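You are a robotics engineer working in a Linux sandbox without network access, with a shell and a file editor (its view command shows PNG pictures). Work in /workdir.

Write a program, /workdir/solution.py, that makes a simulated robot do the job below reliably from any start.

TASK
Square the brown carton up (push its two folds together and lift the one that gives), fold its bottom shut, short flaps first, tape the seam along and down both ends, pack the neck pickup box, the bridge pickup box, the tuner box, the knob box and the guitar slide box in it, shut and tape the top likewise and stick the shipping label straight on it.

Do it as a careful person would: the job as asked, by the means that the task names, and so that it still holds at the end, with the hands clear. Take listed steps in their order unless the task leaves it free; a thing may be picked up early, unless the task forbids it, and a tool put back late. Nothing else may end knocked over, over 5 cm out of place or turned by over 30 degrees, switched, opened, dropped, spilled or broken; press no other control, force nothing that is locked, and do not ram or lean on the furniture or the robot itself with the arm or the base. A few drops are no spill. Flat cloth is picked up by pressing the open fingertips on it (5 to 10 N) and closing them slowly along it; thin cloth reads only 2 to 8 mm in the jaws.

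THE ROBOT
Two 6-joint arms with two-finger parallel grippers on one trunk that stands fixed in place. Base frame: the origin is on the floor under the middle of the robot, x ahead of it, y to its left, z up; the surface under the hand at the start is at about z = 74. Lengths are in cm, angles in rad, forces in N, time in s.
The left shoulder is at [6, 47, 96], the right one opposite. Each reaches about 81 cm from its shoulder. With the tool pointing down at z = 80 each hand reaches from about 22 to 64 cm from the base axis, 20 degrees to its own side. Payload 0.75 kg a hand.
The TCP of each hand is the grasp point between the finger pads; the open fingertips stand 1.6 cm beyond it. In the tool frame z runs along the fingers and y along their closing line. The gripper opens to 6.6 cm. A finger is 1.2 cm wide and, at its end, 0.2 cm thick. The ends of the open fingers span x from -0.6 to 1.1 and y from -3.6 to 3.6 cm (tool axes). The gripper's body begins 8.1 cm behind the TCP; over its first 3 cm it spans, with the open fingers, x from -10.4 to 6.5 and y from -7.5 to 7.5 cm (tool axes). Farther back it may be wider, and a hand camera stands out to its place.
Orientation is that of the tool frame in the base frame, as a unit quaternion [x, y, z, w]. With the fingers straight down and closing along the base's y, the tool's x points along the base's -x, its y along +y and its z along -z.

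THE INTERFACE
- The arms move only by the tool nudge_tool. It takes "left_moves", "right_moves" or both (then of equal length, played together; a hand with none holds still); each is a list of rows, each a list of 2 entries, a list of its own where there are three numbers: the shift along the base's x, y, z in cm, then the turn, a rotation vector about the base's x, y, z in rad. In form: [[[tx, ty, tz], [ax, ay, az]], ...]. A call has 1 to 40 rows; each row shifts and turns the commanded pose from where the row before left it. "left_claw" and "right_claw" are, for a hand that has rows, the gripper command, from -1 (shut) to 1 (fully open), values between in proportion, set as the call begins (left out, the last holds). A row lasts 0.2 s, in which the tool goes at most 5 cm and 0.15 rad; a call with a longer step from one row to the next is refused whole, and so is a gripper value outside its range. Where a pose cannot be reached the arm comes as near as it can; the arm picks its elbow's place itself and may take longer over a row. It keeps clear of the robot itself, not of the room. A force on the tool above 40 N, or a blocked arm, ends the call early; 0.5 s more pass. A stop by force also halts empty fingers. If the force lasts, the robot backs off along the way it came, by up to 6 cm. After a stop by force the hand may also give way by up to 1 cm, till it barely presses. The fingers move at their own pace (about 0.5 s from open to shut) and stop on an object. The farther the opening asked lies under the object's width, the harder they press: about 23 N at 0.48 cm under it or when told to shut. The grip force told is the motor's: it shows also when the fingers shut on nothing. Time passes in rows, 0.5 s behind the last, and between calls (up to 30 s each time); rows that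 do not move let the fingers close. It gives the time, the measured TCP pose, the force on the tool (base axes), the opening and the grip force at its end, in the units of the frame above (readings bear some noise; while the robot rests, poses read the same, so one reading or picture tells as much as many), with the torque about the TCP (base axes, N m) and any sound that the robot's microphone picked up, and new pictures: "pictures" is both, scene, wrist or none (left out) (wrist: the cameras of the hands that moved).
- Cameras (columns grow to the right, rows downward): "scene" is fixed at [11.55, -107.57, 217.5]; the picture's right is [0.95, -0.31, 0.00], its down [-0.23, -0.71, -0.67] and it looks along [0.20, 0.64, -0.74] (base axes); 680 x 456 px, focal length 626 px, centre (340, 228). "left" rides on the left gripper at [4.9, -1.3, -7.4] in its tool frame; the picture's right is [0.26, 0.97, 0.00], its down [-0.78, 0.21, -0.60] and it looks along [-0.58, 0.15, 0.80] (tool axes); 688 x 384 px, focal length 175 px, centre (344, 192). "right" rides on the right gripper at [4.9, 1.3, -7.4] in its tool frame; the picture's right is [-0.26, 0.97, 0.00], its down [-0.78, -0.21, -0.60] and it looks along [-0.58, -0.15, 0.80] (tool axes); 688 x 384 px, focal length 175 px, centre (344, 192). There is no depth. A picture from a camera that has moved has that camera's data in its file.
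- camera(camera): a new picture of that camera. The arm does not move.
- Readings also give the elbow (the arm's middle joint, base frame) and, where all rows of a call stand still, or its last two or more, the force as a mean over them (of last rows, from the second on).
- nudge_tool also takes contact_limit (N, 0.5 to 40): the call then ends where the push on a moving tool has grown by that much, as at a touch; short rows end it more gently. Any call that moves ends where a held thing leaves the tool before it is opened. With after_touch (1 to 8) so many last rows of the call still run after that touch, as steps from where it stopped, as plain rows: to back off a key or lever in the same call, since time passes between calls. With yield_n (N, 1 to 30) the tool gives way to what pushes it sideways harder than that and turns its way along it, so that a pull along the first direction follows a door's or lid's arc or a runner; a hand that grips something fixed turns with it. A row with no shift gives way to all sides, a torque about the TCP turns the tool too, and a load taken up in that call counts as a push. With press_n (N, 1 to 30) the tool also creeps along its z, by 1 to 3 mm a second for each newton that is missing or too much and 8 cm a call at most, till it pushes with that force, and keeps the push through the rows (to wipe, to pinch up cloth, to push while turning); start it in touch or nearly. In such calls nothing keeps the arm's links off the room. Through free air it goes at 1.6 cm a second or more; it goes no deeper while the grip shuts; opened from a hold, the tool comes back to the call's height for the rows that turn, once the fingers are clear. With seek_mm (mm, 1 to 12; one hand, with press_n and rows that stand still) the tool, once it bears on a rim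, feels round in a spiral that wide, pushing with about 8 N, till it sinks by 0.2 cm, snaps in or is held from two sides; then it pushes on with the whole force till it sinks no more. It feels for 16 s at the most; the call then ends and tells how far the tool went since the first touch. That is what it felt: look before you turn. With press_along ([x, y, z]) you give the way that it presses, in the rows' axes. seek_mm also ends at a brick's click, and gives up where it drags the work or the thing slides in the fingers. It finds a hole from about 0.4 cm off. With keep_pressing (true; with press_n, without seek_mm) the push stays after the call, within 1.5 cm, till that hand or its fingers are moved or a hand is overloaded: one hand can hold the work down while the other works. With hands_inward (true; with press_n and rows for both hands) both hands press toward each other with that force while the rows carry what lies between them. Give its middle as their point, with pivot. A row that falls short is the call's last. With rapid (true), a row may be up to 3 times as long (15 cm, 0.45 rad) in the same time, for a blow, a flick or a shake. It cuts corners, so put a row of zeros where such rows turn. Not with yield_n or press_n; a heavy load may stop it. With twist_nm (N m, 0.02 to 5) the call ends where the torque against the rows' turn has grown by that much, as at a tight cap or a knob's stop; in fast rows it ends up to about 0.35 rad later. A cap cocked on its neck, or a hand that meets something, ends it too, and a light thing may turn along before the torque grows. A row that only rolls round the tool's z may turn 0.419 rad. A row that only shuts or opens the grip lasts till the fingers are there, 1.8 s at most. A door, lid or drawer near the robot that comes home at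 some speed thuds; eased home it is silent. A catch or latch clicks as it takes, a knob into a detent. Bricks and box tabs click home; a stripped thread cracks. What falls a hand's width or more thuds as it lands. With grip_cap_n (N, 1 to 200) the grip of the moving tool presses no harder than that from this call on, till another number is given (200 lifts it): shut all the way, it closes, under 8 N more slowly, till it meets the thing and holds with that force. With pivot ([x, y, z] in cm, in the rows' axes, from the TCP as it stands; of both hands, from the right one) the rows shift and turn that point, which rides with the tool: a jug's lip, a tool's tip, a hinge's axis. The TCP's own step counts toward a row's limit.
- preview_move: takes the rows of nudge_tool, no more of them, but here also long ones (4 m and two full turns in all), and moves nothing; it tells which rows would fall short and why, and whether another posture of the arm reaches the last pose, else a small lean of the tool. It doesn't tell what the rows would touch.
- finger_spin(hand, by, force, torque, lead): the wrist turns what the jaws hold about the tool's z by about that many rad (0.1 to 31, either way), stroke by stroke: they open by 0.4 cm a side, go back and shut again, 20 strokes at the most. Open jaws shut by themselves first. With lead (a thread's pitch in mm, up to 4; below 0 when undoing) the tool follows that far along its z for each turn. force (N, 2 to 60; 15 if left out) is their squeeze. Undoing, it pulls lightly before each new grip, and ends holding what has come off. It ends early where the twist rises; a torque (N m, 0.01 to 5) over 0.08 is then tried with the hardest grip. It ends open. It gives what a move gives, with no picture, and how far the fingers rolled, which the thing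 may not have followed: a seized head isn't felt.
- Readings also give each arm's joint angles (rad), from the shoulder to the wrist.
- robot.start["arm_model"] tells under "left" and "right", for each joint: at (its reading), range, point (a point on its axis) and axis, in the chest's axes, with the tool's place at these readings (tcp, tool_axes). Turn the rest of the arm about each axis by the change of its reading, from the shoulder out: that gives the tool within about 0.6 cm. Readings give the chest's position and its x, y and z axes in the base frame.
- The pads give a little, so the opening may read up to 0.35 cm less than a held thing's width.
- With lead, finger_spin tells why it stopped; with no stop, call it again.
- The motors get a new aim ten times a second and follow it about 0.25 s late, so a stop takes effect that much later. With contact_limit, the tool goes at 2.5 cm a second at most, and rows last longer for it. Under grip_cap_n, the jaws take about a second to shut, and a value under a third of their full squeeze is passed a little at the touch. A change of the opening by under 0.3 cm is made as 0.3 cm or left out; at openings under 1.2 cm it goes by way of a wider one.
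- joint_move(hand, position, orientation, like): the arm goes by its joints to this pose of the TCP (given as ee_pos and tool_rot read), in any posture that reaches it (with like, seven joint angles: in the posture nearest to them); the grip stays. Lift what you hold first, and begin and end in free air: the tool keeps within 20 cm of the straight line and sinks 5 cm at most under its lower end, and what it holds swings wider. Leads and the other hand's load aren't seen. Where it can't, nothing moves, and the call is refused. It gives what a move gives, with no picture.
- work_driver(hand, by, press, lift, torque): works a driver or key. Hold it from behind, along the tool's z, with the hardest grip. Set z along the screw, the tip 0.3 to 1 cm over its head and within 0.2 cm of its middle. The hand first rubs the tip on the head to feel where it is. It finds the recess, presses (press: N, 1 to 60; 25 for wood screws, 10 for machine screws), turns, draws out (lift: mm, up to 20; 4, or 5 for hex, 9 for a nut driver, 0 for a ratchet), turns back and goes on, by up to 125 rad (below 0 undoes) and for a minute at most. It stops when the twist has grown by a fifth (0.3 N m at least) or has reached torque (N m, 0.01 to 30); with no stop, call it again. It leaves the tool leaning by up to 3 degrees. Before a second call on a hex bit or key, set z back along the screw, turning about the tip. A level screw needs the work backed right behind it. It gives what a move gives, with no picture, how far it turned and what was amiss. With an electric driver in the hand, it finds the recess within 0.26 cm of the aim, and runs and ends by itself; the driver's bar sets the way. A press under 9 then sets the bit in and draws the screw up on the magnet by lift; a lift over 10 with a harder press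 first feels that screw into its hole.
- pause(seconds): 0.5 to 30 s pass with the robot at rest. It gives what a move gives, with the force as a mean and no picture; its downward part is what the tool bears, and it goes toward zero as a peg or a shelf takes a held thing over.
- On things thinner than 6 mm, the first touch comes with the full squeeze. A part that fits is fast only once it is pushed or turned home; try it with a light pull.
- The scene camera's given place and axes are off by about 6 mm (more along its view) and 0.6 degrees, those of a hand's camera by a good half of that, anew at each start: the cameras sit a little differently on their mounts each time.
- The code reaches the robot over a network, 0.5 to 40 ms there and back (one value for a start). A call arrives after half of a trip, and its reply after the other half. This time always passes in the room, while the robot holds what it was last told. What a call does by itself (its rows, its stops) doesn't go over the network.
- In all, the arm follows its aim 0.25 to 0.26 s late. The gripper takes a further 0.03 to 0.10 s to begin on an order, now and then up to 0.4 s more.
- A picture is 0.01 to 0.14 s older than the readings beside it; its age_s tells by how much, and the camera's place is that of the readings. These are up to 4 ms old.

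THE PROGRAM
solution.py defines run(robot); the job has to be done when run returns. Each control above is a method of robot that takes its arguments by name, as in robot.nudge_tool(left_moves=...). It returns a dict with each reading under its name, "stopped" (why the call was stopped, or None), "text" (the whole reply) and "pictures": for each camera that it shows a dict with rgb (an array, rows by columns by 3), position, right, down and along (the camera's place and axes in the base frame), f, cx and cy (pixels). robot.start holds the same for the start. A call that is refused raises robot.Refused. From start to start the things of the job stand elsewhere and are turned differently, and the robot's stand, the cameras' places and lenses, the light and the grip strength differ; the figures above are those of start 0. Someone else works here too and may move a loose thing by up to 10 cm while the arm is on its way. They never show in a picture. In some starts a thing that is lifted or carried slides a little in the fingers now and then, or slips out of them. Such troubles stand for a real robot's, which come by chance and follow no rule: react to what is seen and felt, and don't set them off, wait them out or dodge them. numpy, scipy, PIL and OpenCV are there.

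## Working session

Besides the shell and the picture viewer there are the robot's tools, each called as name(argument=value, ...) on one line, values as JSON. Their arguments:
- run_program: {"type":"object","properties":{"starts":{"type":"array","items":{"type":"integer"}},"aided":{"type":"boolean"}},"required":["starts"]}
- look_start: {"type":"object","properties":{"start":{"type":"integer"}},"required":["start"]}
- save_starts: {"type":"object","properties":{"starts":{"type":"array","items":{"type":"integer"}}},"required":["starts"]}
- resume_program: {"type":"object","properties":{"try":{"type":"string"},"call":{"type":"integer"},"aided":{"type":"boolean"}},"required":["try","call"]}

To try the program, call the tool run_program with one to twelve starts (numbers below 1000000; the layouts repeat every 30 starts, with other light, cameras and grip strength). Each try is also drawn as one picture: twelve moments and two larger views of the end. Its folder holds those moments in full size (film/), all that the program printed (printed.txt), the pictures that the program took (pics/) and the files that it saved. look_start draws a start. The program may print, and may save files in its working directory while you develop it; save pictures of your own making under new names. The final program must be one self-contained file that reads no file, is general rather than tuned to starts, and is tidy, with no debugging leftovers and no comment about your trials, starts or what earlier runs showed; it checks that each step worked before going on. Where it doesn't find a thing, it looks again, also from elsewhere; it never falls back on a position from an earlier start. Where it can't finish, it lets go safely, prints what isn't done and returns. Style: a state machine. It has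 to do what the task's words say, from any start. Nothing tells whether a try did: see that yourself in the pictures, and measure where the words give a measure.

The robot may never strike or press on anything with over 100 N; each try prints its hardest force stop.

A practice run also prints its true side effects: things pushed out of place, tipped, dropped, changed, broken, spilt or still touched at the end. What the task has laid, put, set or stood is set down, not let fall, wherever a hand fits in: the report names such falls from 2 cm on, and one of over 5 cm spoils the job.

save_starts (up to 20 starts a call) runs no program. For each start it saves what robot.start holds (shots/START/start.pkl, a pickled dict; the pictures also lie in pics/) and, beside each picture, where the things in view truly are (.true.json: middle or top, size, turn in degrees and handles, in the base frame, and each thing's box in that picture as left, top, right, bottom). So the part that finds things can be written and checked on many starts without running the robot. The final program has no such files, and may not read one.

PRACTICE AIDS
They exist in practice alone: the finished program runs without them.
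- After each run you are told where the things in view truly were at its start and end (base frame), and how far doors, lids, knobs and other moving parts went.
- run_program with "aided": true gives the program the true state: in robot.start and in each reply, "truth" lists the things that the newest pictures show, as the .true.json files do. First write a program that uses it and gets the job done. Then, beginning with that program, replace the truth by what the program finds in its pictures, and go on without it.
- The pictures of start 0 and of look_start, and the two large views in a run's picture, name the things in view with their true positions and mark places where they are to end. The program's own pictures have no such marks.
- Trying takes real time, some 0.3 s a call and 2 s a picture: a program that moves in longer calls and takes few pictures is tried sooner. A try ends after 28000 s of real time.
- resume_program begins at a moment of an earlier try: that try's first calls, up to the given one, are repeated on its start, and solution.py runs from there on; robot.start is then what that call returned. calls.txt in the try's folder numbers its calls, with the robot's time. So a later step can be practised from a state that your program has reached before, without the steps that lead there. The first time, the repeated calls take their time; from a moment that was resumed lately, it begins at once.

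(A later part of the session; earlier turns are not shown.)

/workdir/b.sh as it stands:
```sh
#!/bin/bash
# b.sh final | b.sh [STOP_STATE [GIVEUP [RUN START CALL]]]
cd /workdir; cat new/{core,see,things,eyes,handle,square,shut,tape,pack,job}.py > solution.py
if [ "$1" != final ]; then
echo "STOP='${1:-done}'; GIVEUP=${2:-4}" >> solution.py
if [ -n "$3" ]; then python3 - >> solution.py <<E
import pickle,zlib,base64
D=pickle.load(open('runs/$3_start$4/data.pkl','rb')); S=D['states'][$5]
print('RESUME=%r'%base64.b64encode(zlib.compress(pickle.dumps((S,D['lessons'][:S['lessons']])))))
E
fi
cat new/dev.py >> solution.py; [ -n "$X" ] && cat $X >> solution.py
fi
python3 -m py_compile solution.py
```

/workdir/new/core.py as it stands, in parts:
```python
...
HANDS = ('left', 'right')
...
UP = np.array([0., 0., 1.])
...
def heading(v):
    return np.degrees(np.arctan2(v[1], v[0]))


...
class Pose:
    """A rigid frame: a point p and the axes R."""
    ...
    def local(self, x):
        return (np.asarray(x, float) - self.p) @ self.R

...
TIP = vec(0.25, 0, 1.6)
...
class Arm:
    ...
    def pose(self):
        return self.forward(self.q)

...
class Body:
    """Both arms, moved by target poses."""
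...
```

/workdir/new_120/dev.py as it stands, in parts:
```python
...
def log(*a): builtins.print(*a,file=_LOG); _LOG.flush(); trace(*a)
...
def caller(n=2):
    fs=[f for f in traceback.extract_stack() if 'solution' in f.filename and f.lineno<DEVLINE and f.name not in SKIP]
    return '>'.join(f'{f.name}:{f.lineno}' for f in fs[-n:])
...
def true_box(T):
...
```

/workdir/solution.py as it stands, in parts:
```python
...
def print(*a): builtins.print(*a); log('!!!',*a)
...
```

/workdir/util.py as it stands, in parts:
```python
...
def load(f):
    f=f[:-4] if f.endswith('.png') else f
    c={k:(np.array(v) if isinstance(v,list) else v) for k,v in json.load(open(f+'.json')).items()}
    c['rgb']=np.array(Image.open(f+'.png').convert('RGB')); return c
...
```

```bash
cd /workdir && wc -l runs/125_start110/calls.txt && sed -n '1,3p;190,196p;274,282p' runs/125_start110/calls.txt | cut -c1-160; grep -H "=====.*turn_over" runs/117_*/log.txt runs/121*/log.txt | cut -c1-120; cat flipq.py | head -40; cat new/handle.py | head -70
```

```text
303 runs/125_start110/calls.txt
1 3.4 s nudge_tool
2 3.4 s camera
3 7.2 s nudge_tool
190 288.9 s nudge_tool
191 290.8 s nudge_tool
192 292.6 s nudge_tool
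193 293.6 s nudge_tool
194 295.1 s nudge_tool
195 297.0 s nudge_tool
196 298.8 s nudge_tool
274 459.2 s nudge_tool
275 459.2 s camera
276 459.3 s camera
277 459.3 s camera
278 461.0 s nudge_tool
279 462.8 s nudge_tool
280 464.5 s joint_move
281 466.3 s nudge_tool
282 472.8 s nudge_tool
runs/117_start50/log.txt:===== turn_over call 244 t 397.1 cpu 17
runs/117_start52/log.txt:===== turn_over call 241 t 401.5 cpu 17
runs/117_start60/log.txt:===== turn_over call 278 t 438.4 cpu 20
runs/117_start68/log.txt:===== turn_over call 265 t 425.0 cpu 17
runs/117_start69/log.txt:===== turn_over call 247 t 399.0 cpu 16
runs/117_start70/log.txt:===== turn_over call 273 t 435.3 cpu 18
runs/117_start71/log.txt:===== turn_over call 263 t 419.9 cpu 19
runs/117_start72/log.txt:===== turn_over call 269 t 422.4 cpu 17
runs/117_start73/log.txt:===== turn_over call 265 t 443.8 cpu 20
runs/117_start76/log.txt:===== turn_over call 269 t 427.3 cpu 18
runs/117_start77/log.txt:===== turn_over call 244 t 410.2 cpu 16
runs/117_start78/log.txt:===== turn_over call 273 t 429.6 cpu 19
runs/121_start106/log.txt:===== turn_over call 265 t 433.7 cpu 21
runs/121_start107/log.txt:===== turn_over call 243 t 401.8 cpu 19
runs/121_start110/log.txt:===== turn_over call 239 t 399.5 cpu 19
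from lean import *
st=STATION+UP*ON_SKIRT; b=level_pose(41,0,0)+UP*18; end=level_pose(41,0,0)+UP*(ON_BOTTOM-.6)
def hold(out,angle,d=20):
    return place(Ry(180-angle)@vec(0,-LONG/2-out,1.3),Ry(180+d-angle)@tool(90,90-np.interp(angle-d,(0,90,180),(-16,-6,16))))
for d in (0,20):
  q=None
  for F,n in ((st,'st'),(b,'b'),(end,'end')):
    for a in {'st':(0,),'b':(0,45,90,135,180,200,218),'end':(180,200,218)}[n]:
      for out in ((2.5,-1.8) if n=='st' else (-1.8,)):
        P=F@hold(out,a,d); q=arm.solve(P,q); pts=P(HAND_POINTS); print(d,n,a,out,q,'low %.1f'%(pts[:,2].min()-74),'minx %.1f'%pts[:,0].min())


# ---------------------------------------------------------------- moving the gun and the boxes

PARK = Pose((52, -64, TABLE + 2.9), Rz(-50))
PITCH = 8


class Handling(Eyes):
    """Picks things up and sets them down. `load` is the hand that holds something, and how to set that down."""
    load = grasp = gun_home = None

    def take_gun(self, grasps, bound_for):
        """Grips the gun with that one of the `grasps` which leaves the arm freest here and where the gun is bound for."""
        def ease(grasp):
            holds = [pose @ grasp + UP * z for pose in (self.gun.pose, bound_for) for z in (0, 10)]
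            postures = map(self.right.solve, holds)
            return min(.3, *[-1 if q is None else min(self.right.margin(p), q[4]) for p, q in zip(holds, postures)])

        def hover(pose):
            self.grasp = max(grasps, key=ease)
            self.travel(87, right=pose @ self.grasp + UP * 4.5, right_claw=claw(5))
        self.find(self.gun, 'right')
        hold = self.close_on(self.gun, hover, 'right') @ self.grasp
        self.gun_home = self.gun_home or self.gun.pose
        self.gun.tumbled = True
        self.reach(right=[hold + UP * 3.5, hold], step=1)
        self.clamp('right', 1.5, 3, self.gun.name)
        self.load = 'right', lambda: self.lay_gun(PARK)
        self.move(right=[hold + UP * 2, hold + UP * 7], step=1.5, holding=True)

    def lay_gun(self, spot):
        hold = spot @ self.grasp
        self.travel(84, right=hold + UP * 2, holding=True)
        self.press('right', 5, rows=16)
        self.grip(right=5)
        self.load, self.gun.pose, self.gun.tumbled = None, spot, False
        self.move(right=self.right.goal + UP * 7)

    def move_gun(self, spot):
        self.take_gun([Pose((-4.7, -1.78, .3), tool(0, tilt)) for tilt in (35, 28, 42, 20, 50, 12)], spot)
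        self.lay_gun(spot)
        shift, turn = self.spot(self.gun, 'scene', 'right').gap(spot)
        self.rest('right')
        if shift > 3 or turn > .25:
            raise Failed('the tape gun is not where it should lie')

    def plan_grasp(self, item):
        """The plainest untried grasp of a box that is in reach and clear of the rest: the tool pose in the box's frame.

        A skewed grasp reaches farther; the closing fingers turn the box into line.
        """
        arm, height, obstacles = self.arm[item.hand], item.size[2], self.obstacles(item)
        least, best, out = np.inf, None, heading(item.pose.p - arm.shoulder)
        for skew, turn in product((0, -12, 12, -22, 22), (0, 180, 90, 270)):
            length, width = item.size[:2][::-1 if turn % 180 else 1]
            twist, points = abs(wrap(item.pose.yaw + turn - out)), hand_points(min(6.6, width + 2))
            if twist > 135 or width > 5.7 or skew and best:
                continue
            for along, pitch, lean in product(np.linspace(-1, 1, 5) * (length / 2 - 1.9), (8, 2, 14, -4, 20, -12, 32, 45),
                                              sorted(range(-30, 31, 6), key=abs)):
                cost = twist / 60 + 2 * (width > length) + along ** 2 / 2 + ((pitch - PITCH) / 6) ** 2 + (lean / 8) ** 2
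                if cost > least:
                    continue
                depth = .1 + abs(lean) / 40 + abs(pitch - PITCH) / 50
                grasp = Pose(R=Rz(turn)) @ Pose((along, 0, height / 2 - depth), Rz(skew) @ Rx(lean) @ tool(0, pitch))
                grasp += UP * max(0, .35 - height / 2 - grasp(points)[:, 2].min())
                hold, bite = item.pose @ grasp, height / 2 - grasp(TIP)[2] - width / 2 * np.tan(np.radians(abs(lean)))
                if bite < .6 or min(map(arm.margin, (hold, hold + UP * 4, back_off(hold, 8)))) < (.05 if skew else .08):
                    continue
```

```bash
cd /workdir && sed -n 78,375p new/see.py
```

```text
        self.shade -= tint + np.percentile(self.shade[::6, ::6].mean(2), 93)


# A shape is an array of flat faces. A face is four rows: its middle, two half axes, and (colour, roundness, 0).

def face(middle, a, b, colour, round_=0):
    return np.array([[middle, a, b, (colour, round_, 0)]], float)


def block(middle, size, colour):
    half = np.diag(size) / 2
    return np.vstack([face(middle + s * half[i], half[i - 1], half[i - 2], colour) for i in range(3) for s in (-1, 1)])


def drum(x, y, radius, low, high, colour, sides=16):
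    """An upright cylinder."""
    out = [vec(np.cos(a), np.sin(a), 0) * radius for a in np.arange(sides) * 2 * np.pi / sides]
    wall = [face(vec(x, y, (low + high) / 2) + (a + b) / 2, (a - b) / 2, UP * (high - low) / 2, colour)
            for a, b in zip(out, out[1:] + out[:1])]
    return np.vstack(wall + [face((x, y, z), (radius, 0, 0), (0, radius, 0), colour, 1) for z in (low, high)])


def posed(faces, pose):
    faces = faces.copy()
    faces[:, :3] = faces[:, :3] @ pose.R.T
    faces[:, 0] += pose.p
    return faces


def first_hits(faces, eye, rays, size=1.):
    """Per ray: the depth and the index of the first face that it meets (inf and -1 where there is none)."""
    duals = np.linalg.inv(np.stack([faces[:, 1], faces[:, 2], np.cross(faces[:, 1], faces[:, 2])], -1))
    start, way = np.einsum('fij,fj->if', duals, eye - faces[:, 0]), (duals @ rays.T).T.transpose(1, 0, 2)
    depth = -start[2] / np.where(np.abs(way[2]) < 1e-9, 1e-9, way[2])
    a, b = np.abs(start[0] + depth * way[0]), np.abs(start[1] + depth * way[1])
    depth = np.where((np.where(faces[:, 3, 1] > 0, np.hypot(a, b), np.maximum(a, b)) < size) & (depth > 0), depth, np.inf)
    return depth.min(1), np.where(np.isfinite(depth.min(1)), depth.argmin(1), -1)


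class Outline:
    """Points on those edges of a shape that show in a view, each with its normal and the colours beside it."""

    def __init__(self, faces, view):
        eye, spots = view.frame(), []
        spacing = np.clip(np.linalg.norm(faces[:, 0] - eye.p, axis=1).min() * 4 / view.f, .3, 1.2)
        for i, (_, a, b, (_, round_, _)) in enumerate(faces):
            n, m = (int(2 * np.linalg.norm(v) / spacing) + 1 for v in (a, b))
            if round_:
                t = np.arange(3 * n) * 2 * np.pi / (3 * n)
                spots.append(np.c_[t * 0 + i, np.cos(t), np.sin(t), -np.sin(t), np.cos(t)])
                continue
            for side in (-1, 1):
                s, t = (np.arange(n) + .5) * 2 / n - 1, (np.arange(m) + .5) * 2 / m - 1
                spots += [np.outer(s, (0, 1, 0, 0, 0)) + (i, 0, side, 1, 0), np.outer(t, (0, 0, 1, 0, 0)) + (i, side, 0, 0, 1)]
        self.spots = np.vstack(spots)
        points = self.points(faces)
        pixels, depth = view.project(points), eye.local(points)[:, 2]
        keep = np.flatnonzero((depth > 2.5) & (np.abs(pixels - view.centre) < view.centre + 25).all(1))
        keep = keep[first_hits(faces, eye.p, view.rays(pixels[keep]), .99)[0] > depth[keep] - .35]
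        self.spots, points, pixels, depth = self.spots[keep], points[keep], pixels[keep], depth[keep]
        owner = faces[self.spots[:, 0].astype(int)]
        run = view.project(points + .01 * (owner[:, 1] * self.spots[:, 3:4] + owner[:, 2] * self.spots[:, 4:5])) - pixels
        normals = run[:, ::-1] * (1, -1) / (np.linalg.norm(run, axis=1, keepdims=True) + 1e-9)
        beside = np.maximum(1.5, .22 * view.f / depth)[:, None] * normals
        (near, one), (far, other) = (first_hits(faces, eye.p, view.rays(pixels + s * beside)) for s in (-1, 1))
        facing = np.cross(faces[:, 1], faces[:, 2])
        facing /= np.linalg.norm(facing, axis=1, keepdims=True)
        colours = np.where(np.c_[one, other] < 0, NONE, faces[np.c_[one, other], 3, 0]).astype(int)
        step = np.abs(np.minimum(near, 1e4) - np.minimum(far, 1e4)) > 2
        shows = (one != other) & ((colours[:, 0] != colours[:, 1]) | step | (np.abs((facing[one] * facing[other]).sum(1)) < .87))
        keep = np.flatnonzero(shows)
        keep = keep[np.unique(np.c_[pixels // 4, np.abs(normals[:, 0]) > .7][keep], axis=0, return_index=True)[1]]
        self.spots, self.pixels, self.normals, self.colours = self.spots[keep], pixels[keep], normals[keep], colours[keep]
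        self.noise = np.hypot(.6, .1 * view.f / depth[keep])
        edges = np.c_[self.spots[:, 0], np.round(self.spots[:, 3:]), np.trunc(self.spots[:, 1:3])]
        _, edge, points_on = np.unique(edges, axis=0, return_inverse=True, return_counts=True)
        self.share = np.minimum(.5, 3 / points_on[edge.ravel()])

    def points(self, faces):
        owner = faces[self.spots[:, 0].astype(int)]
        return owner[:, 0] + owner[:, 1] * self.spots[:, 1:2] + owner[:, 2] * self.spots[:, 2:3]

    def evidence(self, view, reach):
        """Per point and per pixel of shift along its normal: how well the picture shows that edge, and if it can."""
        if not len(self.pixels):
            return np.zeros((2, 0, 2 * reach + 1), np.float32)
        line = self.pixels[:, None] + self.normals[:, None] * np.arange(-reach - 5, reach + 6)[:, None]
        aside = self.normals[:, None, ::-1] * (1.5, -1.5)
        shade = sum(view.sample(view.shade, line + s * aside) for s in (-1, 0, 1)) / 3
        slope = np.linalg.norm(shade[:, 6:-4] - shade[:, 4:-6], axis=2)
        edge = slope ** 2 / (slope ** 2 + .01) * (slope / (maximum_filter1d(slope, 7, 1) + 1e-6)) ** 2
        sides = []
        for colour in self.colours.T:
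            like = uniform_filter1d(likeness(shade, colour[:, None]), 3, 1) * (colour[:, None] != NONE)
            sides.append((like[:, 2:-8], like[:, 8:-2]))
        (a, b), (c, d) = sides
        contrast = (a - b + d - c) / 2 / (self.colours != NONE).sum(1, keepdims=True)
        score = np.where(self.colours[:, :1] == self.colours[:, 1:], .7 * edge * np.maximum(0, np.minimum(a, b)),
                         np.maximum(contrast, -.2) * (.4 + .6 * edge))
        clear = minimum_filter1d(view.sample(view.open, line), 7, 1)[:, 5:-5] > .99
        return np.array([np.where(clear, score, .15), clear], np.float32)


def support(faces, views, reach=1):
    """The summed evidence for a shape where it is, and the number of its edge points in sight."""
    found = [Outline(faces, view).evidence(view, reach) for view in views]
    return sum((e[0] * e[1]).max(1).sum() for e in found), sum(e[1, :, reach].sum() for e in found)


class Fit:
    """The most likely figures of `shape(figures)` near a guess, fitted along with the errors of the views.

    Edge points add to its merit where their evidence is above the `bar`.
    """

    def __init__(self, shape, guess, spread, views, errors, bar):
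        self.shape, self.views, self.n = shape, views, len(guess)
        mean, self.slack = errors.predict(views)
        self.free = np.flatnonzero(spread)
        self.prior, self.spread = np.r_[guess, mean], np.asarray(spread, float)[self.free]
        self.scale = block_diag(np.diag(self.spread), np.linalg.cholesky(self.slack))
        self.z, self.rng = np.zeros(len(self.scale)), np.random.default_rng(0)
        self.information, self.pull = np.zeros((len(self.z),) * 2), np.zeros(len(self.z))
        for width in 1, .35, .15, 0, 0:
            slopes = self.linearise()
            if len(slopes) < 5:
                break
            if width:
                self.search(slopes @ self.scale, width)
            else:
                self.refine(slopes)
        self.apply()
        evidence, self.count = support(shape(self.figures), views)
        self.quality = evidence / (self.count + 8)
        self.merit = .4 * (evidence - bar * self.count) - self.z @ self.z / 2

    def apply(self):
        x = self.prior.copy()
        x[np.r_[self.free, self.n:len(x)].astype(int)] += self.scale @ self.z
        self.figures = x[:self.n]
        for view, error in zip(self.views, x[self.n:].reshape(-1, 6)):
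            view.error = error

    def linearise(self):
        """Per edge point and unknown: the pixels by which the point moves along its normal."""
        self.apply()
        faces = self.shape(self.figures)
        others = [self.shape(self.figures + .01 * (np.arange(self.n) == k)) for k in self.free]
        self.outlines, by_figures, by_errors = [Outline(faces, view) for view in self.views], [], []
        for view, outline in zip(self.views, self.outlines):
            points = outline.points(faces)
            moved = [view.project(outline.points(other)) for other in others]
            moved += [view.project(points, view.error + .01 * e) for e in np.eye(6)]
            slopes = ((np.array(moved) - outline.pixels) * outline.normals).sum(2).T / .01
            by_figures.append(slopes[:, :-6])
            by_errors.append(slopes[:, -6:])
        return np.hstack([np.vstack(by_figures), block_diag(*by_errors)])

    def evidence(self, reach):
        return np.hstack([outline.evidence(view, reach) for view, outline in zip(self.views, self.outlines)])

    def search(self, slopes, width):
        """Draws ever closer samples round the best ones, in the directions that show most."""
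        strength, ways = np.linalg.eigh(slopes.T @ slopes)
        ways = ways[:, -max(1, min(14, (strength * width ** 2 > 40).sum())):]
        slopes, n = (slopes @ ways).astype(np.float32), ways.shape[1]
        at, mean, scatter = self.z @ ways, np.zeros(n), np.eye(n) * width ** 2
        reach = int(np.clip(2.5 * width * np.percentile(np.linalg.norm(slopes, axis=1), 80), 5, 70))
        table = np.pad(self.evidence(reach)[0], ((0, 0), (1, 1)))
        starts = np.arange(len(table)) * table.shape[1]
        for _ in range(5 + n // 2):
            blur = np.median(np.sqrt(((slopes @ scatter) * slopes).sum(1))) / 3
            soft = gaussian_filter1d(maximum_filter1d(table, 1 + 2 * int(blur / 2), 1), max(blur / 2, .5), 1).ravel()
            tries = self.rng.multivariate_normal(mean, scatter, 150 + 40 * n, method='cholesky')
            shifts = np.clip(tries.astype(np.float32) @ slopes.T + reach + 1.5, 0, 2 * reach + 2)
            merit = .4 * soft[starts + shifts.astype(int)].sum(1) - ((at + tries) ** 2).sum(1) / 2
            best = tries[np.argsort(-merit)[:len(tries) // 9]]
            scatter = .3 * scatter + .7 * (best - mean).T @ (best - mean) / len(best) + 1e-8 * np.eye(n)
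            mean = best.mean(0)
        self.z = self.z + ways @ mean

    def refine(self, slopes):
        """A step of least squares towards the nearest edges in the pictures."""
        score, clear = self.evidence(5)
        rows, k = np.arange(len(score)), (score * (1 - np.linspace(-1, 1, 11) ** 2 / 2))[:, 1:-1].argmax(1) + 1
        a, peak, b = (score[rows, k + i] for i in (-1, 0, 1))
        shift = k - 5 + np.clip((a - b) / 2 / np.minimum(a - 2 * peak + b, -1e-3), -.5, .5)
        noise = np.concatenate([outline.noise for outline in self.outlines])
        share = np.concatenate([outline.share for outline in self.outlines])
        trust = np.clip((peak - .3) / .4, 0, 1) * clear[rows, k] * share / noise ** 2
        scaled, step = slopes @ self.scale, 0 * self.z
        for _ in range(3):
            weight = trust / (1 + ((shift - scaled @ step) / (1.5 * noise)) ** 2)
            step = np.linalg.solve(scaled.T * weight @ scaled + np.eye(len(step)), scaled.T * weight @ shift - self.z)
        self.information, self.pull = slopes.T * weight @ slopes, slopes.T * weight @ (shift + scaled @ self.z)
        self.z = self.z + step

    def lesson(self):
        """What the fit tells of the views' errors alone: the information and its pull from their prior."""
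        n = len(self.free)
        own = self.information[:n, :n] + np.diag(self.spread ** -2)
        carry = self.information[n:, :n] @ np.linalg.inv(own)
        return self.information[n:, n:] - carry @ self.information[:n, n:], self.pull[n:] - carry @ self.pull[:n]


class Errors:
    """What the sightings have shown of the errors of arms and cameras: a Gaussian process over the postures."""
    JOINTS, DRIFT = vec(.75, .3, .3, 1.8, 1.1, 1.9), vec(.4, .35, .3, .6, .6, .6)
    MOUNT = {'scene': vec(.45, .45, .8, .45, .45, .45), 'left': vec(.2, .2, .3, .3, .3, .3), 'right': vec(.2, .2, .3, .3, .3, .3)}
    NOISE = vec(.08, .08, .08, .15, .15, .15)

    def __init__(self, arms):
        self.arms, self.weights, self.known = arms, np.zeros(0), np.zeros((0, 0))
        self.sites = np.zeros(0, int), np.zeros((0, 6)), np.zeros((0, 36))

    def site(self, view):
        """The view's camera and posture, and how its error follows from the fixed errors of joints and mount."""
        k, R, lever = CAMERAS.index(view.camera), view.told.R, view.pivot - view.told.p
        basis = np.zeros((6, 3, 12))
        basis[:, k, 6:] = np.block([[R, np.cross(np.radians(R.T), lever).T], [0 * R, R]]) * self.MOUNT[view.camera]
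        if view.arm:
            basis[:, k, :6] = view.arm.jacobian(view.posture) * self.JOINTS
        return np.array([k]), view.posture[None], basis.reshape(6, 36)

    def kernel(self, a, b):
        alike = (a[0][:, None] == b[0]) * (b[0] < 2) * kinship(a[1], b[1])
        return a[2] @ b[2].T + np.kron(alike, np.diag(self.DRIFT ** 2))

    def predict(self, views):
        """The mean and the covariance of the views' errors."""
        sites = [np.concatenate(part) for part in zip(*[view.site for view in views])]
        link = self.kernel(self.sites, sites)
        noise = np.concatenate([self.NOISE * view.unrest for view in views])
        return link.T @ self.weights, self.kernel(sites, sites) - link.T @ self.known @ link + np.diag(noise ** 2)

    def learn(self, views, information, pull):
        sites = [np.concatenate(part) for part in zip(*[view.site for view in views])]
        n, damping = len(pull), np.linalg.inv(np.eye(len(pull)) + information @ self.predict(views)[1])
        gain = np.vstack([-self.known @ self.kernel(self.sites, sites), np.eye(n)])
        self.weights = np.pad(self.weights, (0, n)) + gain @ damping @ pull
        self.known = np.pad(self.known, (0, n)) + gain @ (damping @ information) @ gain.T
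        self.sites = cameras, postures, basis = [np.concatenate(part) for part in zip(self.sites, sites)]
        for k, arm in enumerate(self.arms.values()):
            arm.offsets = np.radians(self.JOINTS * (basis.T @ self.weights)[12 * k:12 * k + 6])
            arm.postures, arm.drifts = postures[cameras == k], self.weights.reshape(-1, 6)[cameras == k] * self.DRIFT ** 2


def likely_places(views, colour, patches, height, area, yaws, count=3):
    """The best few (x, y, yaw) for a level pattern, found by laying it over a map of the area in each view.

    The pattern is made of rectangles (x, y, length, width, weight), the later ones over the earlier.
    """
    cell, patches = .5, np.array(patches, float)
    axes = [np.arange(lo - 8, hi + 8, cell) for lo, hi in zip(*area)]
    cells = np.stack(np.meshgrid(*axes, [height], indexing='ij'), -1)[:, :, 0]
    n = int(np.hypot(*(np.abs(patches[:, :2]) + patches[:, 2:4] / 2).max(0)) / cell) + 1
    offsets, stencils = np.stack(np.mgrid[-n:n + 1, -n:n + 1], -1) * cell, []
    for yaw in yaws:
        within = (np.abs((offsets @ Rz(yaw)[:2, :2])[:, :, None] - patches[:, :2]) < patches[:, 2:4] / 2).all(3)
        owner = (within * np.arange(1, len(patches) + 1)).max(2)
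        stencils.append(sum(weight * (owner == i + 1) / (owner == i + 1).sum() for i, weight in enumerate(patches[:, 4])))
    scores, sight = 0, .3
    for view in views:
        pixels = view.project(cells)
        seen = view.sample(view.open, pixels) * (view.frame().local(cells)[..., 2] > 1)
        like = (seen * (likeness(view.sample(view.shade, pixels), colour) + 1) / 2).astype(np.float32)
        like = cv2.morphologyEx(like, cv2.MORPH_CLOSE, np.ones((3, 3))) if colour == BLACK else np.maximum(0, 2 * like - 1)
        like += (1 - seen) * cv2.blur(like, (n, n)) / (cv2.blur(seen, (n, n)) + .05)
        scores += np.array([cv2.dilate(cv2.filter2D(like, -1, stencil), np.ones((3, 3))) for stencil in stencils])
        sight += cv2.blur(seen, (n, n))
    best, turns, places = cv2.blur(scores.max(0) / sight, (3, 3)), scores.argmax(0), []
    best *= ((cells[..., :2] > area[0]) & (cells[..., :2] < area[1])).all(2)
    while len(places) < count and best.max() > .15:
        at = np.unravel_index(best.argmax(), best.shape)
        places.append(np.r_[cells[at][:2], yaws[turns[at]]])
        best[np.linalg.norm(cells - cells[at], axis=2) < 4] = -1
    return places


def ringed(length, width, x=0., y=0.):
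    """The pattern of a rectangle that stands out from what is round it."""
    return [(x, y, length + 5, width + 5, -1), (x, y, length + 1, width + 1, 0), (x, y, length, width, 1)]


def carton_faces(angle, upper, lower):
    """The carton in its level frame: walls at `angle`, and both ends' flaps (left, right, near, far) so far folded."""
    s, c = np.sin(np.radians(angle)), np.cos(np.radians(angle))
    short, long = vec(s, -c, 0), vec(0, 1, 0)
    walls = [(long * 11.15 + (.15 * c, 0, 0), short, vec(c, s, 0)), (-long * 11.15 - (.15 * c, 0, 0), short, -vec(c, s, 0)),
             (-short * 8.15 - (.15 * c, 0, 0), long, vec(-1, 0, 0)), (short * 8.15 + (.15 * c, 0, 0), long, vec(1, 0, 0))]
    faces = []
    for i, (middle, along, out) in enumerate(walls):
        wall, flap, hinge = (8.27, 7.8, 4.75) if i < 2 else (11.27, 11.1, 5.1)
        faces.append((middle + out * .12, along * wall, UP * hinge, (CARD, 0, 0)))
        for end, fold in ((UP, np.radians(upper[i])), (-UP, np.radians(lower[i]))):
            run, rise = end * np.cos(fold) - out * np.sin(fold), out * np.cos(fold) + end * np.sin(fold)
            faces.append((middle + end * (hinge - .05) + rise * .12 + run * 4, along * flap, run * 4, (CARD, 0, 0)))
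    return np.array(faces, float)
```

```bash
cd /workdir && cat > h_l.py <<'E'
def pitch_of(b):
    tb=true_box(FRESH)
    if not tb: return '?'
    K=tb[0]; v=K.R[:,1]; L=K.R[:,0]*np.sign(K.R[1,0]); across=np.cross(L,UP)
    lag=np.degrees(np.arctan2(v@across,v[2]))
    F=Pose(K.p,np.array([across,L,np.cross(across,L)]).T)
    r=b.right.pose; tips=[F.local(r(.25,s*3.3,1.6)) for s in (-1,1)]
    return 'lag %.0f yaw %.1f roll %.1f | L %s R %s %s'%(lag,heading(across),np.degrees(np.arcsin(L[2])),F.local(b.left.pose(TIP)),*tips)
_nudge=Body.nudge
def nudge(b,**k):
    hs=[h for h in HANDS if h+'_moves' in k]; n=len(k[hs[0]+'_moves'])
    if n>12 and len(hs)==2 and b.state=='turn_over':
        for i in range(0,n,5): _nudge(b,**{a:(v[i:i+5] if a.endswith('_moves') else v) for a,v in k.items()}); log('  ',i,n,pitch_of(b),b.right.q.round(2))
    else: _nudge(b,**k); log('  ',caller(1),pitch_of(b))
Body.nudge=nudge
E
X=h_l.py ./b.sh open_top 2 125 110 85
```

```text
(no output)
```

resume_program(try="125_start110", call=278, aided=true)

```text
start 110: the program ran to its end; ended at 518 s after 38 calls; force stops 0; side effects: none; picture: runs/126_start110/film.png
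truly, at the start (base frame, cm): neck pickup box middle [61.3, 25.1, 75.8], turned 71.0 degrees; brown carton inside top [39.3, 19.0, 82.3], turned -90.0 degrees; bridge pickup box middle [41.0, 36.4, 75.8], turned -109.0 degrees; tuner box middle [43.0, 59.7, 75.7], turned 71.0 degrees; knob box middle [35.0, 47.9, 75.3], turned 54.0 degrees; shipping label middle [54.3, 43.0, 81.5], turned -90.0 degrees; brown carton back bottom flap middle [34.7, 3.0, 75.1], turned to 0.0 degrees (shut 90.0, open 0.0); brown carton back wall middle [43.8, 3.0, 75.1], turned to 178.0 degrees (shut 90.0, open 0.0); brown carton front bottom flap middle [34.7, 19.0, 74.2], turned to 0.0 degrees (shut 90.0, open 0.0); brown carton left bottom flap middle [35.1, 22.0, 74.8], turned to 0.0 degrees (shut 90.0, open 0.0); brown carton back top flap middle [52.9, 3.0, 75.1], turned to 0.0 degrees (shut 90.0, open 0.0); brown carton left wall middle [43.8, 22.0, 74.8], turned to 2.0 degrees (shut 90.0, open 0.0); red tape gun middle [46.2, -19.3, 76.9], turned 5.0 degrees; brown carton front top flap middle [52.9, 19.0, 74.2], turned to 0.0 degrees (shut 90.0, open 0.0); brown carton left top flap middle [52.5, 22.0, 74.8], turned to 0.0 degrees (shut 90.0, open 0.0); label feeder middle [56.9, 43.0, 77.7], turned -90.0 degrees
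truly, at the end (base frame, cm): brown carton middle [38.9, -0.1, 74.2], turned -84.0 degrees; neck pickup box middle [61.3, 25.1, 75.8], turned 71.0 degrees; brown carton inside top [34.5, -0.6, 82.3], turned -84.0 degrees; bridge pickup box middle [41.0, 36.4, 75.8], turned -108.0 degrees; tuner box middle [43.0, 59.7, 75.7], turned 71.0 degrees; knob box middle [35.0, 47.9, 75.3], turned 54.0 degrees; guitar slide box middle [44.0, -37.3, 75.5], turned -134.0 degrees; shipping label middle [54.3, 43.0, 81.5], turned -90.0 degrees; brown carton left wall middle [37.7, 11.0, 82.4], turned to 89.7 degrees (shut 90.0, open 0.0); brown carton right wall middle [40.2, -11.2, 82.4], turned to 89.7 degrees (shut 90.0, open 0.0); brown carton left top flap middle [46.4, 12.0, 82.4], turned to 0.0 degrees (shut 90.0, open 0.0); brown carton right top flap middle [48.9, -10.3, 82.3], turned to -0.0 degrees (shut 90.0, open 0.0); brown carton left bottom flap middle [33.5, 6.4, 82.3], turned to 89.8 degrees (shut 90.0, open 0.0); brown carton back wall middle [38.9, -0.1, 90.5], turned to 90.3 degrees (shut 90.0, open 0.0); brown carton back top flap middle [48.0, 0.9, 90.5], turned to 0.3 degrees (shut 90.0, open 0.0); brown carton back bottom flap middle [33.9, -0.7, 86.5], turned to 90.0 degrees (shut 90.0, open 0.0)
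truly, parts that move: brown carton back bottom flap turns from 90 (shut) to 0 (open) degrees: 0 at the start, 0 to 90.3 on the way, 90 at the end; brown carton back wall turns from 90 (shut) to 0 (open) degrees: 178 at the start, 90 to 178 on the way, 90.3 at the end; brown carton front bottom flap turns from 90 (shut) to 0 (open) degrees: 0 at the start, 0 to 90.3 on the way, 90.1 at the end; brown carton left bottom flap turns from 90 (shut) to 0 (open) degrees: 0 at the start, 0 to 90 on the way, 89.8 at the end; brown carton back top flap turns from 90 (shut) to 0 (open) degrees: 0 at the start, -0.4 to 0.9 on the way, 0.3 at the end; brown carton left wall turns from 90 (shut) to 0 (open) degrees: 2 at the start, 2 to 90 on the way, 89.7 at the end; brown carton front top flap turns from 90 (shut) to 0 (open) degrees: 0 at the start, 0 to 1.8 on the way, 1.2 at the end; brown carton left top flap turns from 90 (shut) to 0 (open) degrees: 0 at the start, 0 to 0 on the way, 0 at the end
END open_top {}
```

```bash
cd /workdir; cut -c1-220 runs/126_start110/log.txt
```

```text
===== turn_over call 85 t 460.8 cpu 1
   close_in:1609 lag -180 yaw 35.8 roll -0.0 | L [-3.5 13.1  4.2] R [  3.2 -19.8  15.3] [ -3.4 -19.7  15.3]
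   close_in:1609 lag -180 yaw 35.8 roll -0.0 | L [ 0.4 14.1  5. ] R [  3.3 -19.8  15.3] [ -3.3 -19.7  15.3]
   close_in:1609 lag -180 yaw 35.8 roll -0.0 | L [ 0.4 14.2  4.8] R [ -3.6 -13.4   6.5] [  2.8 -13.4   5. ]
   close_in:1610 lag -180 yaw 35.8 roll -0.0 | L [ 0.1 14.2 -2.7] R [ -3.2 -13.4  -0.3] [  3.2 -13.5  -1.6]
see close_in:1611 #93 p5 lrs q0.69/461 m71 z8 box [ 40.6 -17.4  35.2] w89 [87 90 91 89] d[-0.1  0.3] -0.5 | true t0 w90 [90 90 90 90] z0.0
   close_in:1612 lag -180 yaw 35.8 roll -0.0 | L [ 0.7 13.1 -2.6] R [ -3.3 -12.4  -0.2] [  3.1 -12.5  -1.6]
   close_in:1612 lag -180 yaw 35.8 roll -0.0 | L [-0.1 13.1 -2.7] R [ -3.3 -12.4  -0.2] [  3.1 -12.4  -1.6]
   close_in:1612 lag -180 yaw 35.8 roll -0.0 | L [ 0.3 13.1 -2.7] R [ -3.3 -12.4  -0.2] [  3.1 -12.4  -1.6]
   close_in:1613 lag 180 yaw 34.1 roll -0.0 | L [ 0.2 11.8 -2.7] R [ -3.3 -11.3  -0.3] [  3.2 -11.6  -1.5]
   flip:1653 lag -179 yaw 33.3 roll -5.2 | L [ 0.2 11.9 -2.7] R [ -3.3 -11.2  -0.2] [  3.1 -11.3  -1.5]
   0 21 lag -179 yaw 26.5 roll -3.8 | L [ 0.2 11.9 -2.7] R [ -3.3 -11.3  -0.2] [  3.1 -11.4  -1.6] [0.1 0.8 1.4 1.  1.7 1.1]
   5 21 lag -178 yaw 18.1 roll -2.5 | L [ 0.3 11.8 -2.8] R [ -3.4 -11.3  -0.2] [  3.1 -11.4  -1.5] [0.1 0.7 1.6 1.2 1.5 1.1]
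   10 21 lag -177 yaw 10.2 roll -0.7 | L [ 0.4 11.6 -2.8] R [ -3.4 -11.3  -0.2] [  3.  -11.6  -1.5] [0.2 0.6 1.8 1.3 1.3 1. ]
   15 21 lag -177 yaw 2.9 roll 0.6 | L [ 0.4 11.5 -2.9] R [ -3.6 -11.3  -0.2] [  2.9 -11.8  -1.5] [0.4 0.5 1.9 1.5 1.1 1. ]
   20 21 lag -177 yaw 1.4 roll 0.1 | L [ 0.4 11.5 -2.9] R [ -3.6 -11.4  -0.2] [  2.9 -11.8  -1.5] [0.4 0.5 1.9 1.6 1.1 0.9]
   0 40 lag -177 yaw -0.5 roll 3.3 | L [ 0.5 11.5 -2.9] R [ -3.4 -11.4  -0.2] [  3.2 -11.6   0.2] [0.4 0.5 2.  1.7 1.1 0.6]
   5 40 lag 170 yaw -0.0 roll 4.6 | L [ 0.9 11.5 -2.8] R [ -3.3 -11.4  -0.8] [  2.8 -11.5   1.6] [0.4 0.5 2.  1.8 1.1 0.2]
   10 40 lag 151 yaw 1.7 roll 4.9 | L [ 1.6 11.5 -2.6] R [ -3.  -11.4  -1.8] [  2.  -11.4   2.4] [ 0.4  0.5  2.   1.9  1.1 -0.2]
   15 40 lag 133 yaw 3.6 roll 3.9 | L [ 2.1 11.5 -2.1] R [ -2.5 -11.3  -2.6] [  1.  -11.3   3. ] [ 0.4  0.6  2.   2.   1.2 -0.5]
   20 40 lag 114 yaw 4.6 roll 2.5 | L [ 2.5 11.4 -1.4] R [ -1.7 -11.3  -3.1] [ -0.2 -11.2   3.3] [ 0.4  0.6  2.   2.   1.2 -0.9]
   25 40 lag 105 yaw 3.4 roll 2.9 | L [ 2.6 11.5 -1.2] R [  0.  -11.6  -3.1] [ -0.7 -11.2   3.4] [ 0.4  0.6  1.9  1.9  1.3 -1.2]
   30 40 lag 87 yaw 2.6 roll 2.7 | L [ 2.6 11.5 -0.5] R [  0.9 -11.6  -2.8] [ -1.8 -11.1   3.2] [ 0.4  0.6  1.9  1.8  1.3 -1.4]
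   35 40 lag 69 yaw 3.2 roll 2.3 | L [ 2.4 11.5  0.2] R [  1.7 -11.7  -2.2] [ -2.9 -11.1   2.6] [ 0.4  0.6  1.9  1.7  1.3 -1.6]
   flip:1655 lag 69 yaw 2.3 roll 9.3 | L [ 2.4 11.5  0.2] R [  3.8 -12.    1.2] [ -2.5 -11.4   2.5]
see see_lag:1639 #115 p8 lrs q0.34/490 m20 z8 lag [41.1 -0.4 92.5 -2.2 68. ] [41.2  0.3 92.7] y2.3 t23 w90 [0 -0 ? ?]
   flip:1657 lag 68 yaw 4.7 roll 13.6 | L [ 2.3 11.4  0.2] R [  3.7 -11.6   4.6] [ -2.3 -11.5   2.5]
   flip:1659 lag 70 yaw 2.5 roll 0.3 | L [ 2.3 11.6  0.1] R [  4.4 -11.9   0. ] [ -2.  -11.4  -1.6]
   flip:1661 lag 85 yaw 3.5 roll 0.1 | L [ 2.  11.6 -1.1] R [  3.7 -12.2  -1.7] [ -2.7 -11.3  -3.1]
   open_out:1618 lag 90 yaw 6.3 roll 0.0 | L [ 1.9 13.1 -0.4] R [  3.1 -14.   -1.2] [ -3.4 -13.1  -2.5]
see open_out:1619 #122 p11 lrs q0.45/627 m33 z14 box [42.   0.3  6.4] w90 [-7 12 -4 -5] d[3.1 0.4] 0.1 | true t0 w90 [0 -0 ? ?] z3.1
see open_out:1619 #122 p11 lrs q0.48/634 m42 z11 box [42.   0.1  6.4] w90 [-8 15 -3 -5] d[3.  0.2] 0.1 | true t0 w90 [0 -0 ? ?] z3.1
see open_out:1619 #122 p11 lrs q0.48/634 m43 z8 box [42.   0.   6.5] w90 [-8 15 -3 -5] d[3.  0.1] 0.2 | true t0 w90 [0 -0 ? ?] z3.1
   open_out:1620 lag 90 yaw 6.3 roll 0.0 | L [ 2.9 15.  11.5] R [  6.5 -15.5  11.5] [ -0.1 -15.5  11.6]
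===== open_top call 123 t 518.5 cpu 6
END open_top 518.5 cpu 6 {}
```

```bash
cd /workdir && cat > mkmulti.py <<'E'
import pickle,zlib,base64,sys
out={}
for spec in sys.argv[1:]:
    run,start,call=spec.split(':'); D=pickle.load(open('runs/%s_start%s/data.pkl'%(run,start),'rb')); S=D['states'][int(call)]
    t=D['rec'][int(call)-1][1]['time_s']
    out[t]=base64.b64encode(zlib.compress(pickle.dumps((S,D['lessons'][:S['lessons']]))))
print('MULTI=%r'%out)
print('''_run=run
def run(robot):
    global RESUME
    RESUME=MULTI[min(MULTI,key=lambda t:abs(t-robot.start['time_s']))]; _run(robot)''')
print(list(out),file=sys.stderr)
E
python3 mkmulti.py 125:110:85 117:68:265 117:76:269 117:72:269 > multi.py; cat h_l.py multi.py > h_x.py; X=h_x.py ./b.sh open_top 2; ls -la solution.py
```

```text
-rw-r--r-- 1 agent agent 548030 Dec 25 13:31 solution.py[461.0, 425.0, 427.3, 422.4]
```

resume_program(try="117_start68", call=265, aided=true)

```text
start 68: the program ran to its end; ended at 476 s after 36 calls; force stops 0; side effects: none; picture: runs/127_start68/film.png
truly, at the start (base frame, cm): brown carton middle [33.1, 14.1, 74.2], turned -93.0 degrees; neck pickup box middle [30.2, 41.0, 75.8], turned -123.0 degrees; brown carton inside top [28.6, 14.3, 82.3], turned -93.0 degrees; bridge pickup box middle [41.4, 40.6, 75.8], turned -59.0 degrees; tuner box middle [31.4, 54.5, 75.7], turned 59.0 degrees; knob box middle [42.5, 60.3, 75.3], turned 175.0 degrees; guitar slide box middle [43.1, -33.6, 75.5], turned -19.0 degrees; shipping label middle [51.9, 43.7, 81.5], turned -75.0 degrees; brown carton back wall middle [32.2, -1.9, 75.1], turned to 178.0 degrees (shut 90.0, open 0.0); brown carton back bottom flap middle [23.1, -1.4, 75.1], turned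 to 0.0 degrees (shut 90.0, open 0.0); brown carton back top flap middle [41.3, -2.4, 75.1], turned to 0.0 degrees (shut 90.0, open 0.0); brown carton front bottom flap middle [23.9, 14.5, 74.2], turned to 0.0 degrees (shut 90.0, open 0.0); brown carton left wall middle [33.2, 17.1, 74.8], turned to 2.0 degrees (shut 90.0, open 0.0); brown carton left bottom flap middle [24.5, 17.5, 74.8], turned to 0.0 degrees (shut 90.0, open 0.0); brown carton front top flap middle [42.2, 13.6, 74.2], turned to 0.0 degrees (shut 90.0, open 0.0); brown carton left top flap middle [42.0, 16.6, 74.8], turned to 0.0 degrees (shut 90.0, open 0.0)
truly, at the end (base frame, cm): brown carton middle [47.9, 0.8, 79.3], turned -88.0 degrees; neck pickup box middle [30.2, 41.0, 75.8], turned -123.0 degrees; brown carton inside top [39.8, 0.5, 74.8], turned -88.0 degrees; bridge pickup box middle [41.4, 40.6, 75.8], turned -59.0 degrees; tuner box middle [31.4, 54.5, 75.7], turned 59.0 degrees; knob box middle [42.5, 60.3, 75.3], turned 175.0 degrees; shipping label middle [51.9, 43.7, 81.5], turned -75.0 degrees; brown carton right top flap middle [40.1, -10.6, 88.0], turned to 0.7 degrees (shut 90.0, open 0.0); brown carton left top flap middle [39.4, 11.7, 88.0], turned to 0.0 degrees (shut 90.0, open 0.0); brown carton right wall middle [40.1, -10.7, 79.3], turned to 89.8 degrees (shut 90.0, open 0.0); brown carton left wall middle [39.4, 11.7, 79.3], turned to 89.8 degrees (shut 90.0, open 0.0); brown carton front top flap middle [47.8, 0.8, 88.4], turned to 1.3 degrees (shut 90.0, open 0.0); brown carton back top flap middle [31.6, 0.2, 88.4], turned to 0.3 degrees (shut 90.0, open 0.0); brown carton right bottom flap middle [40.0, -6.6, 74.6], turned to 89.7 degrees (shut 90.0, open 0.0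); brown carton left bottom flap middle [39.5, 7.6, 74.6], turned to 89.7 degrees (shut 90.0, open 0.0); brown carton back wall middle [31.6, 0.2, 79.2], turned to 90.2 degrees (shut 90.0, open 0.0)
truly, parts that move: brown carton back wall turns from 90 (shut) to 0 (open) degrees: 178 at the start, 45 to 178 on the way, 90.2 at the end; brown carton back bottom flap turns from 90 (shut) to 0 (open) degrees: 0 at the start, 0 to 90.3 on the way, 89.9 at the end; brown carton back top flap turns from 90 (shut) to 0 (open) degrees: 0 at the start, -1.2 to 12.6 on the way, 0.3 at the end; brown carton front bottom flap turns from 90 (shut) to 0 (open) degrees: 0 at the start, -0.1 to 90.3 on the way, 89.9 at the end; brown carton left wall turns from 90 (shut) to 0 (open) degrees: 2 at the start, 2 to 135 on the way, 89.8 at the end; brown carton left bottom flap turns from 90 (shut) to 0 (open) degrees: 0 at the start, -24.9 to 106.9 on the way, 89.7 at the end; brown carton front top flap turns from 90 (shut) to 0 (open) degrees: 0 at the start, -4.7 to 4.2 on the way, 1.3 at the end; brown carton left top flap turns from 90 (shut) to 0 (open) degrees: 0 at the start, 0 to 0 on the way, 0 at the end
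END open_top {}
```

resume_program(try="117_start76", call=269, aided=true)

```text
start 76: the program ran to its end; ended at 480 s after 39 calls; force stops 0; side effects: none; picture: runs/128_start76/film.png
truly, at the start (base frame, cm): brown carton middle [38.3, 13.3, 74.2], turned -68.0 degrees; neck pickup box middle [47.1, 32.4, 75.8], turned -16.0 degrees; brown carton inside top [34.2, 11.6, 82.3], turned -68.0 degrees; bridge pickup box middle [64.8, 9.1, 75.8], turned -76.0 degrees; tuner box middle [36.2, 52.9, 75.7], turned 89.0 degrees; knob box middle [63.1, 32.8, 75.3], turned -141.0 degrees; guitar slide box middle [51.8, -40.9, 75.5], turned 28.0 degrees; shipping label middle [48.8, 47.1, 81.5], turned -105.0 degrees; brown carton back bottom flap middle [35.8, -5.0, 75.1], turned to 0.0 degrees (shut 90.0, open 0.0); brown carton front bottom flap middle [29.9, 9.9, 74.2], turned to 0.0 degrees (shut 90.0, open 0.0); brown carton left bottom flap middle [29.1, 12.8, 74.8], turned to 0.0 degrees (shut 90.0, open 0.0); brown carton back wall middle [44.3, -1.6, 75.1], turned to 178.0 degrees (shut 90.0, open 0.0); brown carton left wall middle [37.2, 16.1, 74.8], turned to 2.0 degrees (shut 90.0, open 0.0); brown carton back top flap middle [52.8, 1.8, 75.1], turned to 0.0 degrees (shut 90.0, open 0.0); brown carton front top flap middle [46.8, 16.7, 74.2], turned to 0.0 degrees (shut 90.0, open 0.0); brown carton left top flap middle [45.3, 19.3, 74.8], turned to 0.0 degrees (shut 90.0, open 0.0)
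truly, at the end (base frame, cm): brown carton middle [47.7, -0.1, 79.2], turned -90.0 degrees; neck pickup box middle [47.1, 32.4, 75.8], turned -16.0 degrees; bridge pickup box middle [35.6, 37.2, 75.8], turned -17.0 degrees; tuner box middle [36.2, 52.9, 75.7], turned 89.0 degrees; knob box middle [63.1, 32.8, 75.3], turned -141.0 degrees; guitar slide box middle [51.8, -40.9, 75.5], turned 28.0 degrees; shipping label middle [48.8, 47.1, 81.5], turned -105.0 degrees; brown carton right top flap middle [39.5, -11.4, 88.0], turned to -0.0 degrees (shut 90.0, open 0.0); brown carton left top flap middle [39.4, 11.0, 88.0], turned to 0.0 degrees (shut 90.0, open 0.0); brown carton right wall middle [39.5, -11.4, 79.2], turned to 89.8 degrees (shut 90.0, open 0.0); brown carton left wall middle [39.4, 11.0, 79.2], turned to 89.8 degrees (shut 90.0, open 0.0); brown carton front top flap middle [47.6, -0.1, 88.4], turned to 0.9 degrees (shut 90.0, open 0.0); brown carton back top flap middle [31.3, -0.2, 88.4], turned to 0.1 degrees (shut 90.0, open 0.0); brown carton left bottom flap middle [39.5, 6.9, 74.5], turned to 89.8 degrees (shut 90.0, open 0.0); brown carton back wall middle [31.3, -0.2, 79.2], turned to 90.2 degrees (shut 90.0, open 0.0); brown carton back bottom flap middle [35.4, -0.2, 74.2], turned to 90.0 degrees (shut 90.0, open 0.0)
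truly, parts that move: brown carton back bottom flap turns from 90 (shut) to 0 (open) degrees: 0 at the start, 0 to 90.3 on the way, 90 at the end; brown carton front bottom flap turns from 90 (shut) to 0 (open) degrees: 0 at the start, -0.1 to 90.3 on the way, 90.1 at the end; brown carton left bottom flap turns from 90 (shut) to 0 (open) degrees: 0 at the start, -21.7 to 111.4 on the way, 89.8 at the end; brown carton back wall turns from 90 (shut) to 0 (open) degrees: 178 at the start, 45 to 178 on the way, 90.2 at the end; brown carton left wall turns from 90 (shut) to 0 (open) degrees: 2 at the start, 2 to 135 on the way, 89.8 at the end; brown carton back top flap turns from 90 (shut) to 0 (open) degrees: 0 at the start, -0.8 to 10.4 on the way, 0.1 at the end; brown carton front top flap turns from 90 (shut) to 0 (open) degrees: 0 at the start, -5 to 5.1 on the way, 0.9 at the end; brown carton left top flap turns from 90 (shut) to 0 (open) degrees: 0 at the start, 0 to 0 on the way, 0 at the end
END open_top {}
```

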